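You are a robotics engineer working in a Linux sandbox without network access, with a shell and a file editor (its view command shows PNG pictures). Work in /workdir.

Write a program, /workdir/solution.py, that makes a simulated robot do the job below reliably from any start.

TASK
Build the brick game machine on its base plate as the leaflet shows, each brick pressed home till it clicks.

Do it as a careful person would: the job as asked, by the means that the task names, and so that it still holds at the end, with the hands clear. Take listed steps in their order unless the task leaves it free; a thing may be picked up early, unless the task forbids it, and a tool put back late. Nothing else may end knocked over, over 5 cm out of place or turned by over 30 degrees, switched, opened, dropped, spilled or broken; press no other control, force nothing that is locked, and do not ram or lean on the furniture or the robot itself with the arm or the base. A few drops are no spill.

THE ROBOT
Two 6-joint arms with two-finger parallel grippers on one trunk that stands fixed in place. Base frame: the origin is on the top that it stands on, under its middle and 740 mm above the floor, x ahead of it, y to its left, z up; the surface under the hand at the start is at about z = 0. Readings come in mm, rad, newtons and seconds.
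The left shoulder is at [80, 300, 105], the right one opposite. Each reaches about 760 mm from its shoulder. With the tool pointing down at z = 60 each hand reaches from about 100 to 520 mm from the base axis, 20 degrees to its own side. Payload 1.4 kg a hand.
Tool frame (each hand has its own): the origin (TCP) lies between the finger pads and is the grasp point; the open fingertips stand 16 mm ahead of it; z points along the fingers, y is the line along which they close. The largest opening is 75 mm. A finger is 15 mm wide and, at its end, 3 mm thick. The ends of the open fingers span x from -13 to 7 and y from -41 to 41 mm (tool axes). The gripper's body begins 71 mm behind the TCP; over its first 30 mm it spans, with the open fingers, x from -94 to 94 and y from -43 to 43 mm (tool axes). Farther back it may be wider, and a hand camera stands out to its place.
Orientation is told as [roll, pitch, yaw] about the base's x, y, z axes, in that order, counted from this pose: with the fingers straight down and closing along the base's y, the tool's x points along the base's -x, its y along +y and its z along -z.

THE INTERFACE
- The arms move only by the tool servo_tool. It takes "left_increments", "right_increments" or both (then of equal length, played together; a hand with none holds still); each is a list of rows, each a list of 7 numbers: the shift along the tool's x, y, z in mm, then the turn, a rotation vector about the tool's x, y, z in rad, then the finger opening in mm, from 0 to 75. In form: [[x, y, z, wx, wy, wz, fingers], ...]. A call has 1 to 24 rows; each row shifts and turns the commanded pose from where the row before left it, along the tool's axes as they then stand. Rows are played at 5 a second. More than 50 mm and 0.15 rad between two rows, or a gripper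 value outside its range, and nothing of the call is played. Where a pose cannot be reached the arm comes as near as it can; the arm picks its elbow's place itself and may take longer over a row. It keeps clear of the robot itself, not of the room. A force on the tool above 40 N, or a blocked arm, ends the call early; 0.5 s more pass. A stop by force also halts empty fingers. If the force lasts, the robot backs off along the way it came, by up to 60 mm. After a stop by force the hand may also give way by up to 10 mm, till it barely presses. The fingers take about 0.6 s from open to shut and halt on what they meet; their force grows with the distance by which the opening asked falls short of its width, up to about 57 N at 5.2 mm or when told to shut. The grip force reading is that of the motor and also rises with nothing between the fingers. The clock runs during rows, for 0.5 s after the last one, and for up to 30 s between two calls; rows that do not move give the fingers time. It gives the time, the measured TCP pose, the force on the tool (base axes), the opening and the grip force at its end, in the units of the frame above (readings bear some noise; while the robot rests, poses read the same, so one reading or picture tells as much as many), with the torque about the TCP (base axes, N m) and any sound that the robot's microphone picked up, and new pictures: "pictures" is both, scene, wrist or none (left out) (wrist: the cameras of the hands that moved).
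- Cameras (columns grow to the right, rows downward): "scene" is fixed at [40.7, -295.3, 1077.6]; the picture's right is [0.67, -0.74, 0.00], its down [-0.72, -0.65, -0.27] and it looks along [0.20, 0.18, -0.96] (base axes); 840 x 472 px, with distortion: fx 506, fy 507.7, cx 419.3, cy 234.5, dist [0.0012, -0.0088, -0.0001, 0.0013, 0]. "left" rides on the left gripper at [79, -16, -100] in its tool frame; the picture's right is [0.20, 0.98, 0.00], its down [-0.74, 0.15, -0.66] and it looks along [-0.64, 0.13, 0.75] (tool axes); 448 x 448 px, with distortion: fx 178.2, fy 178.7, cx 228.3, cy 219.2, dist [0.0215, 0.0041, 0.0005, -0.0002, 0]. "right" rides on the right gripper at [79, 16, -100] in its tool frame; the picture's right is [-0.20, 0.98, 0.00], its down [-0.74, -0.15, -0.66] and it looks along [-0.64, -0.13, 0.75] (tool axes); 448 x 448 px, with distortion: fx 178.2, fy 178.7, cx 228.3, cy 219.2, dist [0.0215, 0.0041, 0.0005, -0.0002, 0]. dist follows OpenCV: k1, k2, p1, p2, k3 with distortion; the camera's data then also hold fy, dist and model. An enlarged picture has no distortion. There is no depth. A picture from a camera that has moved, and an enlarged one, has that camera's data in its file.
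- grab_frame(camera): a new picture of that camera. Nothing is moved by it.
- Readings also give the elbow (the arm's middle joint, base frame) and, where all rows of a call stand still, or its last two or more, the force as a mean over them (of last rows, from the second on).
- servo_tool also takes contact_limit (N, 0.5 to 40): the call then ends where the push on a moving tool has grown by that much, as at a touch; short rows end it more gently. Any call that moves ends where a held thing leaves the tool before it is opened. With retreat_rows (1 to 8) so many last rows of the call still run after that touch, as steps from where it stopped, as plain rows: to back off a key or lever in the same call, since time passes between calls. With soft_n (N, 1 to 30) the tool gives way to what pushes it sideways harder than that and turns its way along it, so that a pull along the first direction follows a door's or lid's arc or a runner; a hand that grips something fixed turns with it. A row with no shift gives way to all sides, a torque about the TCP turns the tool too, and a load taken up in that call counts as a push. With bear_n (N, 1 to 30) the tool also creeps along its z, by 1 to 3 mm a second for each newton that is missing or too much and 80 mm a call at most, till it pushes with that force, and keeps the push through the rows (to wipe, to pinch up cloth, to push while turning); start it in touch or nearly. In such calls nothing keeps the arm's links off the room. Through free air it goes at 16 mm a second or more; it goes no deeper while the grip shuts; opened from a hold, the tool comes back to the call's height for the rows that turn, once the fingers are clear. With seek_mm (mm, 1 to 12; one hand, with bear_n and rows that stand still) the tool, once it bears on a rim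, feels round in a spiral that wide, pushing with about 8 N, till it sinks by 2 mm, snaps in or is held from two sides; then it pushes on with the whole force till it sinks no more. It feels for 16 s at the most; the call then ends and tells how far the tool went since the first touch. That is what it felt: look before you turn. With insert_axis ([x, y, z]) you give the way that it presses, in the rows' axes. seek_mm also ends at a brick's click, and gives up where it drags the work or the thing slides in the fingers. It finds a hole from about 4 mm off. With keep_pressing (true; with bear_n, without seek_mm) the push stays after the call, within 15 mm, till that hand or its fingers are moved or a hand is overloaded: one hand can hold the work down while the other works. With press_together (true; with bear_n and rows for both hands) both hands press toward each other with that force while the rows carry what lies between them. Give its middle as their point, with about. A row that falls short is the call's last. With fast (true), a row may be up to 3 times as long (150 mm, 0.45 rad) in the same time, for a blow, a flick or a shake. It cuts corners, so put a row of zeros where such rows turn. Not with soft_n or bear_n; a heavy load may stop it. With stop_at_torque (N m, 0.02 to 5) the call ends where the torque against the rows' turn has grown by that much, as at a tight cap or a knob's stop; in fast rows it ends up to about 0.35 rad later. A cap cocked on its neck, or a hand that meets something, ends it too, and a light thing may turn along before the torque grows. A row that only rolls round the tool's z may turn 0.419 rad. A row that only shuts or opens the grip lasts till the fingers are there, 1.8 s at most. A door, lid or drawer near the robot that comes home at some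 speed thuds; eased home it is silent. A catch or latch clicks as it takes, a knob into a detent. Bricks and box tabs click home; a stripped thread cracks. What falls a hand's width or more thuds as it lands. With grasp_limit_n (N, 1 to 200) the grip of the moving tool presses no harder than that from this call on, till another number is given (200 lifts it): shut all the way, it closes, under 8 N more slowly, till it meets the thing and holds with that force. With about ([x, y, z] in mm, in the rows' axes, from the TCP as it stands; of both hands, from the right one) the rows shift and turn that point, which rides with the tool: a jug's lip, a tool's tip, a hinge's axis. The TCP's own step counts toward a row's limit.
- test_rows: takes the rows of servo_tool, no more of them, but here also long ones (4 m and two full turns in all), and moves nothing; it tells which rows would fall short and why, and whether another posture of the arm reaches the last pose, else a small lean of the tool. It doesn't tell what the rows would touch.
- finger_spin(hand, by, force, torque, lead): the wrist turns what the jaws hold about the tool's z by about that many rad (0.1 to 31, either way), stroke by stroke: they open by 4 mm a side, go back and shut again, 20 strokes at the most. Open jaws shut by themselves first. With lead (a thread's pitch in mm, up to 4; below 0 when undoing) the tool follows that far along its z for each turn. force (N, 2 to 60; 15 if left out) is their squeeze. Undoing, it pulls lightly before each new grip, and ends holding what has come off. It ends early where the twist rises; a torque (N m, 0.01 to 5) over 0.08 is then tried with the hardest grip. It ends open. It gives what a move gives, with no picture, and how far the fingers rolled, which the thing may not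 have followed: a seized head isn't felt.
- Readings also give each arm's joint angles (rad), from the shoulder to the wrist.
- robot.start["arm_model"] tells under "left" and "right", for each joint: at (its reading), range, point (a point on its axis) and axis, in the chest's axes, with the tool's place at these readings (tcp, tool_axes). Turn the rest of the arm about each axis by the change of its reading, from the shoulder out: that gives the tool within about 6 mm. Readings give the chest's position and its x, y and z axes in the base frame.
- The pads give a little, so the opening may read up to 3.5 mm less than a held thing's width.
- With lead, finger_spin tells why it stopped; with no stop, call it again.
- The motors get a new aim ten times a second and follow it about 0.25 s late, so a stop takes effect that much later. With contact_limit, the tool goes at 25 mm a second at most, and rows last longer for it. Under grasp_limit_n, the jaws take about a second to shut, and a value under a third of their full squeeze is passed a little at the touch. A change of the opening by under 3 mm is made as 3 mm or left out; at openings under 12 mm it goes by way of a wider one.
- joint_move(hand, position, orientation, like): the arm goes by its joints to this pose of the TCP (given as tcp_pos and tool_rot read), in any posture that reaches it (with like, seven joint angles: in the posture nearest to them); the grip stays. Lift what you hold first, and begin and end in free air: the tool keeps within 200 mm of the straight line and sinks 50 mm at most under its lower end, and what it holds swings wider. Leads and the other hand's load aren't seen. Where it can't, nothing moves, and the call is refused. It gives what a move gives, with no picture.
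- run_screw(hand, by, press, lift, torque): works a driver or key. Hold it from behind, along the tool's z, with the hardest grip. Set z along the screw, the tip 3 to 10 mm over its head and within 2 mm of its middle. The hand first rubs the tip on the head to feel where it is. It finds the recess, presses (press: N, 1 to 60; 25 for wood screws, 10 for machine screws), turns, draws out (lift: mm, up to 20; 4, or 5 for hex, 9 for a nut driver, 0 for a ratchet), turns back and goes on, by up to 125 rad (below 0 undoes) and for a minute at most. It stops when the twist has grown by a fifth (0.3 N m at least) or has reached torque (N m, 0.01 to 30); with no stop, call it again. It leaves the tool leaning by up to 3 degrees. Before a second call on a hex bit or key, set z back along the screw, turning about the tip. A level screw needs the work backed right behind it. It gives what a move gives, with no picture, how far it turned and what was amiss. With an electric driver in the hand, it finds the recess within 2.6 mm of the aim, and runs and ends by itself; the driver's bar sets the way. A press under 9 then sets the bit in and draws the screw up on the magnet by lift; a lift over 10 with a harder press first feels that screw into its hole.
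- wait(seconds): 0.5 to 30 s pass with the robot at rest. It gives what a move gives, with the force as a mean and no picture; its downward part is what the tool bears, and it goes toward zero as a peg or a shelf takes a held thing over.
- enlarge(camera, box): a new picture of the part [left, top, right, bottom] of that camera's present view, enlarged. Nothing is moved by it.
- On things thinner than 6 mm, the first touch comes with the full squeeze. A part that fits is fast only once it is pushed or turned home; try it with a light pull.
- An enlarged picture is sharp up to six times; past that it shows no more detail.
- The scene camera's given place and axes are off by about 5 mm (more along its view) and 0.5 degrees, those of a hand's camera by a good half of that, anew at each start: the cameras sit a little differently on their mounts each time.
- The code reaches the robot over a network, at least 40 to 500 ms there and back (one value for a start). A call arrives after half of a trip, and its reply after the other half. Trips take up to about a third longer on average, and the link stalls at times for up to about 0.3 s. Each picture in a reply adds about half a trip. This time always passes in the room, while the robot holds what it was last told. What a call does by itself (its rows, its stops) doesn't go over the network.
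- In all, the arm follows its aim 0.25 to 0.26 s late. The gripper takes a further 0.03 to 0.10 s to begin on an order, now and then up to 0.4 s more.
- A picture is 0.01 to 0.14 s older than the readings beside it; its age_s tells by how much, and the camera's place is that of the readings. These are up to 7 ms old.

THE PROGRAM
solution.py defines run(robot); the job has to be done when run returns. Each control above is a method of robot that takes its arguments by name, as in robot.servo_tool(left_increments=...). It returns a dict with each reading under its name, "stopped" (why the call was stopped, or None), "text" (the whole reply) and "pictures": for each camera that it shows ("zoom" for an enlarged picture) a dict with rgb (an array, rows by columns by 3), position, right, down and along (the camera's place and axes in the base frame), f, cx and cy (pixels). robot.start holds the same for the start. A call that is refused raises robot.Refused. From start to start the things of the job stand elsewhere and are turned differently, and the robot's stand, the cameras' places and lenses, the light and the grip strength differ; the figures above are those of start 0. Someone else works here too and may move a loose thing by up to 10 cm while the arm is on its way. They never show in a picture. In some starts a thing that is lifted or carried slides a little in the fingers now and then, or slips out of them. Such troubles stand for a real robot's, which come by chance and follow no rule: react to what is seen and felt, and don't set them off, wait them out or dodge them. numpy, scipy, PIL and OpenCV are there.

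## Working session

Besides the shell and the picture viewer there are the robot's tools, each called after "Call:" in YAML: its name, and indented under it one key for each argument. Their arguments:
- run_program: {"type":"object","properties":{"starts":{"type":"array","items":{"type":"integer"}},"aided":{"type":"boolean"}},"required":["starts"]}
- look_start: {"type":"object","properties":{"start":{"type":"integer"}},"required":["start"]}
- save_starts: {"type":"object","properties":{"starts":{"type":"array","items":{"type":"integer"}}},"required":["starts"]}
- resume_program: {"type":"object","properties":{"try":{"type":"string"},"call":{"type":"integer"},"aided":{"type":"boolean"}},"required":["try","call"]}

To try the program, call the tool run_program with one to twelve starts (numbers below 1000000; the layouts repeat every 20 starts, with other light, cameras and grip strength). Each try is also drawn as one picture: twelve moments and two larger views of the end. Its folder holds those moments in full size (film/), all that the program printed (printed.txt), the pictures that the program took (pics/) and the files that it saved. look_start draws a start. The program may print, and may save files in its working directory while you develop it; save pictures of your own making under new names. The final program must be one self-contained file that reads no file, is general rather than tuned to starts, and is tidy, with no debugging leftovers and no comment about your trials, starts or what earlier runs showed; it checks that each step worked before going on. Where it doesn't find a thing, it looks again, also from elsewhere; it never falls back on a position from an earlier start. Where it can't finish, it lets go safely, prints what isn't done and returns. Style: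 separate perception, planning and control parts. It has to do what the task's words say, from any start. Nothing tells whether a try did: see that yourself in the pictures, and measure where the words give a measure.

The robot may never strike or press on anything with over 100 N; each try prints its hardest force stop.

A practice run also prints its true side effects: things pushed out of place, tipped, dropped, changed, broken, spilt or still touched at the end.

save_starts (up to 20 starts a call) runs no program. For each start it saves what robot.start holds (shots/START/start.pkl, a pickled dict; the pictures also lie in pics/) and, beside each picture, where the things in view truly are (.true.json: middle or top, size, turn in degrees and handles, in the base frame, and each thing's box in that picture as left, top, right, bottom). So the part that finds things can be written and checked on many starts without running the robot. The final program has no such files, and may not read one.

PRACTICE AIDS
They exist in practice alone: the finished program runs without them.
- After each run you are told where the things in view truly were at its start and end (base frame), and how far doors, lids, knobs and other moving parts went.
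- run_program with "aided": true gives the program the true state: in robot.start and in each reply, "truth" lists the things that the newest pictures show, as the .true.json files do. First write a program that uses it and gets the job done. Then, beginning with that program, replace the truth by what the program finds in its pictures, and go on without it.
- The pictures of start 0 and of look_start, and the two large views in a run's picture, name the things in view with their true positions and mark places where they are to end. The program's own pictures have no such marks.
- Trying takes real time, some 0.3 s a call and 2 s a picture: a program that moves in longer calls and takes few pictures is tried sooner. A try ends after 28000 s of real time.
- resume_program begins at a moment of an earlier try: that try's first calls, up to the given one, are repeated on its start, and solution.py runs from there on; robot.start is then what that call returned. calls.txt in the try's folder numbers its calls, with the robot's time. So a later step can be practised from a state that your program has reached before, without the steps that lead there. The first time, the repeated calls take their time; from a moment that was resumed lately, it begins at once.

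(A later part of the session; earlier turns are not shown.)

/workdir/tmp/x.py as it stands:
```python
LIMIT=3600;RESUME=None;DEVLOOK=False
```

```bash
cd /workdir && ls && wc -l src/*.py && cat mk.sh && diff -r src tmp/src_041 && echo same; diff -r src tmp/src_040
```

```text
dev.txt
mk.sh
pics
runs
shots
solution.py
src
start0
tmp
    18 src/00_head.py
   102 src/10_geometry.py
   126 src/15_arm_model.py
    99 src/20_kit.py
   293 src/30_edges.py
   173 src/33_world.py
   185 src/35_find.py
    68 src/36_calibrate.py
    98 src/37_track.py
   257 src/50_space.py
   312 src/55_grasps.py
   244 src/60_arm.py
   206 src/65_station.py
   125 src/70_handling.py
   231 src/75_seating.py
   178 src/80_job.py
  2715 total
cat src/[0-8]*.py tmp/xlib.py tmp/x.py > solution.py
same
diff -r src/35_find.py tmp/src_040/35_find.py
175a176
>             thing.notes = overlap, fit.score, fit.rim_score, in_view, level
diff -r src/60_arm.py tmp/src_040/60_arm.py
182c182
<     def swing(self, point, height, gently=False):
---
>     def swing(self, point, height):
186c186
<         for extra in (0, 0.004) if gently else (0, 0.005, 0.01):
---
>         for extra in (0, 0.005, 0.01):
diff -r src/75_seating.py tmp/src_040/75_seating.py
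11d10
<     NUDGES = 11
105c104
<         for nudges, leniency in enumerate(np.geomspace(1, 2.5, self.NUDGES + 1)):
---
>         for tries_left, leniency in zip(range(11, -1, -1), np.geomspace(1, 2.5, 12)):
108c107
<             if self.astray() and nudges > 1:
---
>             if self.astray() and leniency > 1.1:
114,115c113
<             as_before = self.drifts and not nudges
<             if within_tolerance(error, leniency) and not as_before or self.engaged() or nudges == self.NUDGES:
---
>             if within_tolerance(error, leniency) or self.engaged() or not tries_left:
124,125c122
<         touch = min(self.seat[2, 3], self.level + 1) + min(self.miss[2], STUD_HEIGHT)
<         self.arm.swing(self.arm.held.frame[:3, 3], touch - 1.2, gently=juts_out(self.part))
---
>         self.arm.swing(self.arm.held.frame[:3, 3], min(self.seat[2, 3], self.level + 1) + min(self.miss[2], STUD_HEIGHT) - 1.2)
diff -r src/80_job.py tmp/src_040/80_job.py
117c117
<         return sorted(spots, key=lambda spot: (parts[-1].step - spot.part.step > 1, juts_out(spot.part)))
---
>         return sorted(spots, key=lambda spot: (parts[-1].step - spot.part.step > 1, juts_out(spot.part)))[:6]
132,139c132,136
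<         for _ in range(3):
<             self.listen()
<             self.persist(self.press_home, self.likely_spots(), self.silent)
<             if self.loose > self.silent or self.unsettled:
<                 self.persist(self.inspect)
<             self.silent = self.loose
<             if not self.station.sounds:
<                 return
---
>         self.listen()
>         self.persist(self.press_home, self.likely_spots(), self.silent)
>         if self.loose > self.silent or self.unsettled:
>             self.persist(self.inspect)
>         self.silent = self.loose
```

```bash
cd /workdir && cat src/75_seating.py src/80_job.py && sh mk.sh && python3 -c "import ast;ast.parse(open('solution.py').read())"
```

```text
# =============================================================================
# Control: pressing a piece home
# =============================================================================

class Seating:
    """Brings the held piece over its studs by sight, sets it on them and presses till it clicks."""

    HOVER = 3.2
    NUDGES = 11
    TRIES = 12

    def __init__(self, station, arm, part, target):
        self.station, self.arm, self.part, self.target = station, arm, part, target
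        self.model = station.world.model
        self.studs = apply(inverse(target) @ part.frame, engaged_studs(part))
        self.open_side = away_from_neighbours(part, self.model.shape.parts)
        self.ranging = Ranging(arm.calibration.mount[:3, 3])
        self.miss = None     # the twist from the seat to the piece, as last seen
        self.found = None    # where the seat was before the piece came near
        self.level = np.inf  # the seat's height while the model stands on the board
        self.sunk = 0.0      # how far the last push took the piece down
        self.clings = False  # whether the model has risen with the piece
        self.touches = False  # whether the piece was last seen on the model
        self.drifts = []     # how far each landing ended from where it was foreseen
        self.heard = len(arm.sounds)
        reach = part.kind.half[0]
        self.tolerance = tolerances(0.4, 2.2, 0.45 / max(reach, 25), 0.1 if part.kind.form == "round" else 0.3 / reach)

    @property
    def seat(self):
        return self.model.frame @ self.target

    def observe(self, widely=False):
        """Measures model and piece in one picture. Down on its studs, the piece may be hidden by its neighbours."""
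        arm, kind, reach = self.arm, self.part.kind, 100 if widely else 22
        near_seat = apply(self.target, box([*-kind.half - reach, -reach], [*kind.half + reach, 0]))
        near_seat = apply(self.model.frame, np.clip(near_seat, self.model.shape.extremes.min(0), self.model.shape.extremes.max(0)))
        picture = arm.look(np.r_[arm.load.extremes, near_seat], 14 if widely else 4).picture()
        seen = refit_model(picture, self.model, self.target[:3, 3], widely, [arm.load])
        if seen.score < GOOD_FIT and not widely:
            return self.observe(True)
        if seen.score < GOOD_FIT:
            raise ModelMoved("the model is not where it was")
        self.model.frame, self.model.score = seen.frame, seen.score
        self.miss = twist_between(self.seat, arm.load.frame)
        if measure_hold(arm, picture, [self.model]):
            arm.held.frame = self.ranging.steadied(arm.held)
            self.miss = twist_between(self.seat, arm.load.frame)
        elif self.miss[2] > STUD_HEIGHT + 1:
            raise Setback(f"the {kind.name} sits askew in the fingers")
        self.clings |= self.seat[2, 3] > self.level + 2.5 and self.miss[2] < STUD_HEIGHT

    def over_studs(self):
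        return norm(self.miss[:2]) < 3 and self.miss[2] > -2.5 and norm(self.miss[3:5]) < 0.15

    def astray(self):
        return self.miss is None or self.miss[2] > 15

    def clicked(self):
        return self.arm.sounds[self.heard:][-1:] == ["click"]

    def engaged(self):
        deep = self.miss[2] < 1.3 or self.sunk > 0.9 and self.miss[2] < STUD_HEIGHT - 1
        return self.over_studs() and (deep or self.clings)

    def approach(self):
        """Comes down a little away from the pieces that stand beside the seat."""
        arm, aside = self.arm, 5.0 * self.open_side

        def waiting(height):
            return self.model.frame @ shift(aside + height * Z) @ self.target

        if self.miss is not None:
            arm.rise(12)
        self.station.travel(arm, arm.posture(waiting(30) @ inverse(arm.held.frame)))
        self.observe(True)
        if self.found is None:
            self.found = self.seat[:2, 3]
        if aside.any() or norm(self.miss[:2]) > 10:
            arm.align(arm.held.frame, waiting(30), tolerances(2, 5, 0.03, 0.03))
        arm.slide(waiting(13) @ inverse(arm.held.frame))
        arm.align(arm.held.frame, waiting(STUD_HEIGHT), tolerances(2, 5, 0.03, 0.03), 13 - STUD_HEIGHT, 3)
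        arm.swing(arm.held.frame[:3, 3], waiting(STUD_HEIGHT + self.HOVER + 0.5)[2, 3])

    def arc(self):
        """The twist, in the seat's axes, by which the piece moves for each mm that the shoulder raises it."""
        shoulder = self.arm.chain.jacobian(self.arm.q, self.arm.held.frame[:3, 3])[:, 1]
        return (shoulder.reshape(2, 3) @ self.seat[:3, :3]).ravel() / shoulder[2]

    def landing(self, offset):
        """The pose on the studs' tops. It leans back, as the shoulder will tip the piece while it goes down."""
        return twisted(self.seat, np.r_[offset, STUD_HEIGHT, 0.6 * STUD_HEIGHT * self.arc()[3:]])

    def clear_of_neighbours(self, offset):
        """The nearest offset above which the piece can wait on the shoulder's arc without pushing a neighbour."""
        away = np.round(self.open_side @ self.target[:3, :2])
        waiting = offset + (self.miss[2] - STUD_HEIGHT) * self.arc()[:2]
        return offset + away * np.maximum(-away * waiting - 0.5, 0)

    def land(self, offset):
        """Nudges the piece over its studs and lowers it onto them, unless it is caught high above them."""
        arm, offset = self.arm, offset - np.sum(self.drifts, 0) / (len(self.drifts) + 0.7)
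        for nudges, leniency in enumerate(np.geomspace(1, 2.5, self.NUDGES + 1)):
            self.observe()
            self.touches = self.miss[2] < STUD_HEIGHT
            if self.astray() and nudges > 1:
                return
            if norm(self.seat[:2, 3] - self.found) > 15:
                raise Setback(f"the {self.part.kind.name} pushes the model along")
            self.level, aim = min(self.level, self.seat[2, 3] + 0.5), self.clear_of_neighbours(offset)
            error, effect = arm.misalignment(arm.held.frame, self.landing(aim), self.tolerance, self.HOVER)
            as_before = self.drifts and not nudges
            if within_tolerance(error, leniency) and not as_before or self.engaged() or nudges == self.NUDGES:
                break
            arm.nudge(error, effect)
        foreseen, self.touches = aim - (error * self.tolerance)[:2] @ self.seat[:2, :2], True
        self.lower()
        self.observe()
        self.drifts.append(np.clip(self.miss[:2] - foreseen, -1.5, 1.5))

    def lower(self):
        touch = min(self.seat[2, 3], self.level + 1) + min(self.miss[2], STUD_HEIGHT)
        self.arm.swing(self.arm.held.frame[:3, 3], touch - 1.2, gently=juts_out(self.part))

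    def enough(self, patience):
        """The force at which to give up on a piece that does not sink. One below the studs' tops gets more of it."""
        height, jutting = self.miss[2], juts_out(self.part)
        if jutting and height > STUD_HEIGHT - 0.3:
            return 3 + 0.7 * patience
        patience += 4 * (0.8 < height < STUD_HEIGHT - 0.9)
        return 2.5 + 2.4 * len(self.studs) + patience * (0.5 if jutting else 2)

    def push(self, patience):
        """Presses harder step by step, to one step past the click or until the piece sinks no more or not at all."""
        arm, heard, touch = self.arm, len(self.arm.sounds), None
        for force in rising_forces(self.part):
            before, clicked = self.miss[2], "click" in arm.sounds[heard:]
            arm.press(apply(arm.held.frame, self.studs.mean(0)), force)
            self.observe()
            touch = self.miss[2] if touch is None else touch
            self.sunk = touch - self.miss[2]
            stalled = before - self.miss[2] < 0.15 and (self.sunk < 0.4 or self.miss[2] < 0.8) and force >= self.enough(patience)
            if clicked or stalled or "pop" in arm.sounds[heard:] or not self.over_studs() or norm(arm.force) > 33:
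                return

    def feel_distance(self):
        """A piece that did not go on rests on the studs' tops, which tells how far from the camera it is."""
        arm, lowest = self.arm, apply(twisted(pose(), self.miss), self.studs)[:, 2].min()
        arm.held.frame = self.ranging.felt_higher(arm.held, 0.9 * np.clip(STUD_HEIGHT - lowest, -2, 2), arm.tool[2, :3])
        self.miss = twist_between(self.seat, arm.load.frame)

    def caught(self):
        """Whether the piece is on its studs in spite of a setback, so that lifting it would lift the model."""
        if self.clicked() or not self.touches:
            return self.touches
        self.arm.relax()
        self.arm.swing_up(6)
        self.observe(True)
        if self.engaged():
            self.lower()
        return self.engaged()

    def let_go(self):
        arm, space = self.arm, self.station.space(self.arm)
        openings = [min(arm.grasp.width + play, FULL_OPENING) for play in (16, 12, 9, 6)]
        arm.held, self.model.shape = None, self.model.shape.plus(self.part)
        arm.relax()
        arm.grip(next((opening for opening in openings if space.clearance(arm.q, opening) > 1), openings[-1]))
        arm.swing_up(7)
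        arm.rise(23)

    def put_on(self):
        arm, failures = self.arm, []
        for _ in range(self.TRIES):
            if self.astray():
                self.approach()
            self.sunk, self.heard, offset = 0.0, len(arm.sounds), likeliest_offset(failures)
            self.land(offset)
            if self.engaged() or norm(self.miss[:2] - offset) < 1.2 and not self.astray():
                self.push(len(failures))
                if self.engaged() or self.clicked() and self.miss[2] < STUD_HEIGHT / 2:
                    return
                if not self.over_studs():
                    raise ModelMoved("the model gave way")
                if "pop" in arm.sounds[self.heard:]:
                    raise Setback("a part of the model has come loose")
                self.feel_distance()
                failures.append(self.miss[:2])
                arm.relax()
            arm.swing_up(self.HOVER + 0.5)
        raise Setback(f"the {self.part.kind.name} does not go onto its studs")

    def run(self):
        """Leaves the piece on its studs with the hand above it."""
        try:
            self.put_on()
        except Setback:
            if not (self.arm.has_load and self.caught()):
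                raise
        self.let_go()


def press_with_fingertips(station, spot):
    """Presses on a spot of the model with the shut fingers, harder step by step to one step past a sound."""
    model = station.world.model
    options = [(arm, station.space(arm).fingertip_pose(apply(model.frame, spot.top), heading(model.frame @ spot.part.frame)))
               for arm in station.working_arm_first()]
    arm, tool = next(((arm, tool) for arm, tool in options if tool is not None), (None, None))
    if arm is None:
        return
    tool, tip = inverse(model.frame) @ tool, shift(apply(inverse(tool) @ model.frame, spot.top))
    station.travel(arm, arm.posture(model.frame @ shift(20 * Z) @ tool), 30)
    seen = refit_model(arm.look(model.extremes).picture(), model, spot.top, True)
    if seen.score < GOOD_FIT:
        raise ModelMoved("the model is not where it was")
    model.frame = seen.frame
    arm.grip(0)
    arm.slide(model.frame @ shift(8 * Z) @ tool)
    arm.align(tip, model.frame @ tool @ tip, tolerances(1.0, 2.5, 0.06, 0.06), 4.0)
    heard = len(arm.sounds)
    arm.swing(tip[:3, 3], apply(model.frame, spot.top)[2] - 0.8)
    for force in spot.forces:
        sounded = arm.sounds[heard:]
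        arm.press(tip[:3, 3], force)
        if sounded or juts_out(spot.part) and "pop" in arm.sounds[heard:] or norm(arm.force) > 34:
            break
    arm.relax()
    arm.swing(tip[:3, 3], apply(model.frame, spot.top)[2] + 5)
    arm.rise(18)


# =============================================================================
# The job
# =============================================================================

class Job:
    """Works through the leaflet, part by part."""

    TRIES = 16

    def __init__(self, robot):
        self.station = Station(robot)
        self.arms, self.world = self.station.arms, self.station.world
        self.troubles = Setback, robot.Refused
        self.loose = 0         # parts that have yet to click
        self.silent = 0        # how many of them were pressed in vain
        self.newest = None     # the part that was put on last, until it is made fast
        self.unsettled = False  # whether something was heard to pop or fall

    @property
    def missing(self):
        built = self.world.model.shape.parts if self.world.model else ()
        return [part for part in LEAFLET[1:] if part not in built]

    def persist(self, step, *arguments):
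        """Repeats a step until it tells that it is done, tidying up after each setback."""
        for _ in range(self.TRIES):
            try:
                if step(*arguments):
                    return
            except self.troubles as trouble:
                print(f"Setback: {trouble}")
                self.recover(isinstance(trouble, ModelMoved))
        raise Setback("too many tries have failed")

    def recover(self, model_moved=False):
        """Gets the hands empty and into free air."""
        for _ in range(3):
            try:
                for arm in self.station.working_arm_first():
                    self.free_hand(arm)
                self.station.last_driven = None
                if model_moved:
                    self.station.find_model()
                    self.station.inspect_model()
                return
            except self.troubles as trouble:
                print(f"Setback: {trouble}")

    def free_hand(self, arm):
        if arm.held and arm.opening > 5:
            arm.relax()
            arm.rise(30)
            set_down(self.station, arm, spots_as_held(self.arms, self.world, arm))
            return
        lost, arm.held = arm.held, None
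        if self.station.space(arm).room_clearance(arm.q, arm.opening) < 12:
            arm.relax()
            arm.grip(min(arm.opening + 5, FULL_OPENING))
            arm.rise(30)
        if lost:
            self.station.look_around(np.r_[apply(arm.tool, lost.centre)[:2], BOARD_HEIGHT], lost.kind)

    def prepare(self):
        self.station.survey()
        self.world.model.frame = best_heading(self.arms, self.world)
        return True

    def advance(self, tried):
        """Moves a piece on its way to the next place of the model; tells whether it is there."""
        self.secure()
        part = self.missing[0]
        self.world.settle()
        moves = itertools.islice(Planner(self.arms, self.world, part, tried).moves(), 60)
        move = next(filter(self.station.can_take, moves), None)
        if move is None:
            self.station.search_table(part.kind)
            return False
        arm = move.arm
        tried.append(move)
        pick_up(self.station, move)
        if move.spot is not None:
            set_down(self.station, arm, [move.spot, *spots_as_held(self.arms, self.world, arm)])
            return False
        _, target = Planner(self.arms, self.world, part).seat(arm, move.grasp, arm.held)
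        if target is None:
            raise Setback(f"the {part.kind.name} cannot be seated as it is held")
        try:
            Seating(self.station, arm, part, target).run()
        except self.troubles:
            if part in self.missing:
                raise
            self.recover()
        self.newest = part
        return True

    def listen(self):
        """Counts in the sounds since the last time. A part that comes loose pops once for each that bears it."""
        sounds = self.station.sounds
        pops = [sound for sound, _ in itertools.groupby(sounds)].count("pop")
        self.loose = max(self.loose + pops - sounds.count("click"), int(sounds[-1:] == ["pop"]))
        self.unsettled |= any(sound != "click" for sound in sounds)
        sounds.clear()

    def press_home(self, spots, owed):
        """Presses on one spot after the other as long as more than so many clicks are owed."""
        while spots and self.loose > owed:
            press_with_fingertips(self.station, spots.pop(0))
            self.listen()
        return True

    def likely_spots(self):
        """Where to press for a part that has come loose. Jutting parts are spared once their step is over."""
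        parts = self.world.model.shape.parts
        spots = [spot for spot in pressing_spots(parts) if spot.part.step == parts[-1].step or not juts_out(spot.part)]
        return sorted(spots, key=lambda spot: (parts[-1].step - spot.part.step > 1, juts_out(spot.part)))

    def make_fast(self, part):
        """Gets the click that a new part owes. The bearer of a jutting part is pressed down again in any case."""
        clicked = "click" in self.station.sounds
        self.loose += 1
        self.listen()
        if not clicked:
            own = [spot for spot in pressing_spots(self.world.model.shape.parts) if spot.part is part]
            self.persist(self.press_home, own, self.loose - 1)
        if juts_out(part):
            self.persist(self.press_home, self.likely_spots()[:1], -1)

    def secure(self):
        """Presses home what has come loose, and inspects the model if there is doubt about it."""
        for _ in range(3):
            self.listen()
            self.persist(self.press_home, self.likely_spots(), self.silent)
            if self.loose > self.silent or self.unsettled:
                self.persist(self.inspect)
            self.silent = self.loose
            if not self.station.sounds:
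                return

    def inspect(self):
        count = len(self.missing)
        self.station.inspect_model()
        self.loose, self.unsettled = max(0, self.loose + count - len(self.missing)), False
        return True

    def build(self):
        self.persist(self.prepare)
        for _ in range(2 * len(LEAFLET)):
            self.persist(self.advance, [])
            self.make_fast(self.newest)
            print(f"Step {self.newest.step}: the {self.newest.kind.name} is on")
            if not self.missing:
                self.silent, self.unsettled = 0, True
            self.secure()
            if not self.missing:
                return

    def finish(self):
        self.recover()
        for arm in self.arms:
            self.station.park(arm)

    def report(self):
        if self.loose:
            print(f"Not done: {self.loose} of the parts were not heard to click")
        for part in self.missing:
            print(f"Not done: the {part.kind.name} of step {part.step} is not built in")


def run(robot):
    job = Job(robot)
    for stage in (job.build, job.finish):
        try:
            stage()
        except Exception as trouble:
            print(f"Giving up: {trouble}")
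    job.report()
```

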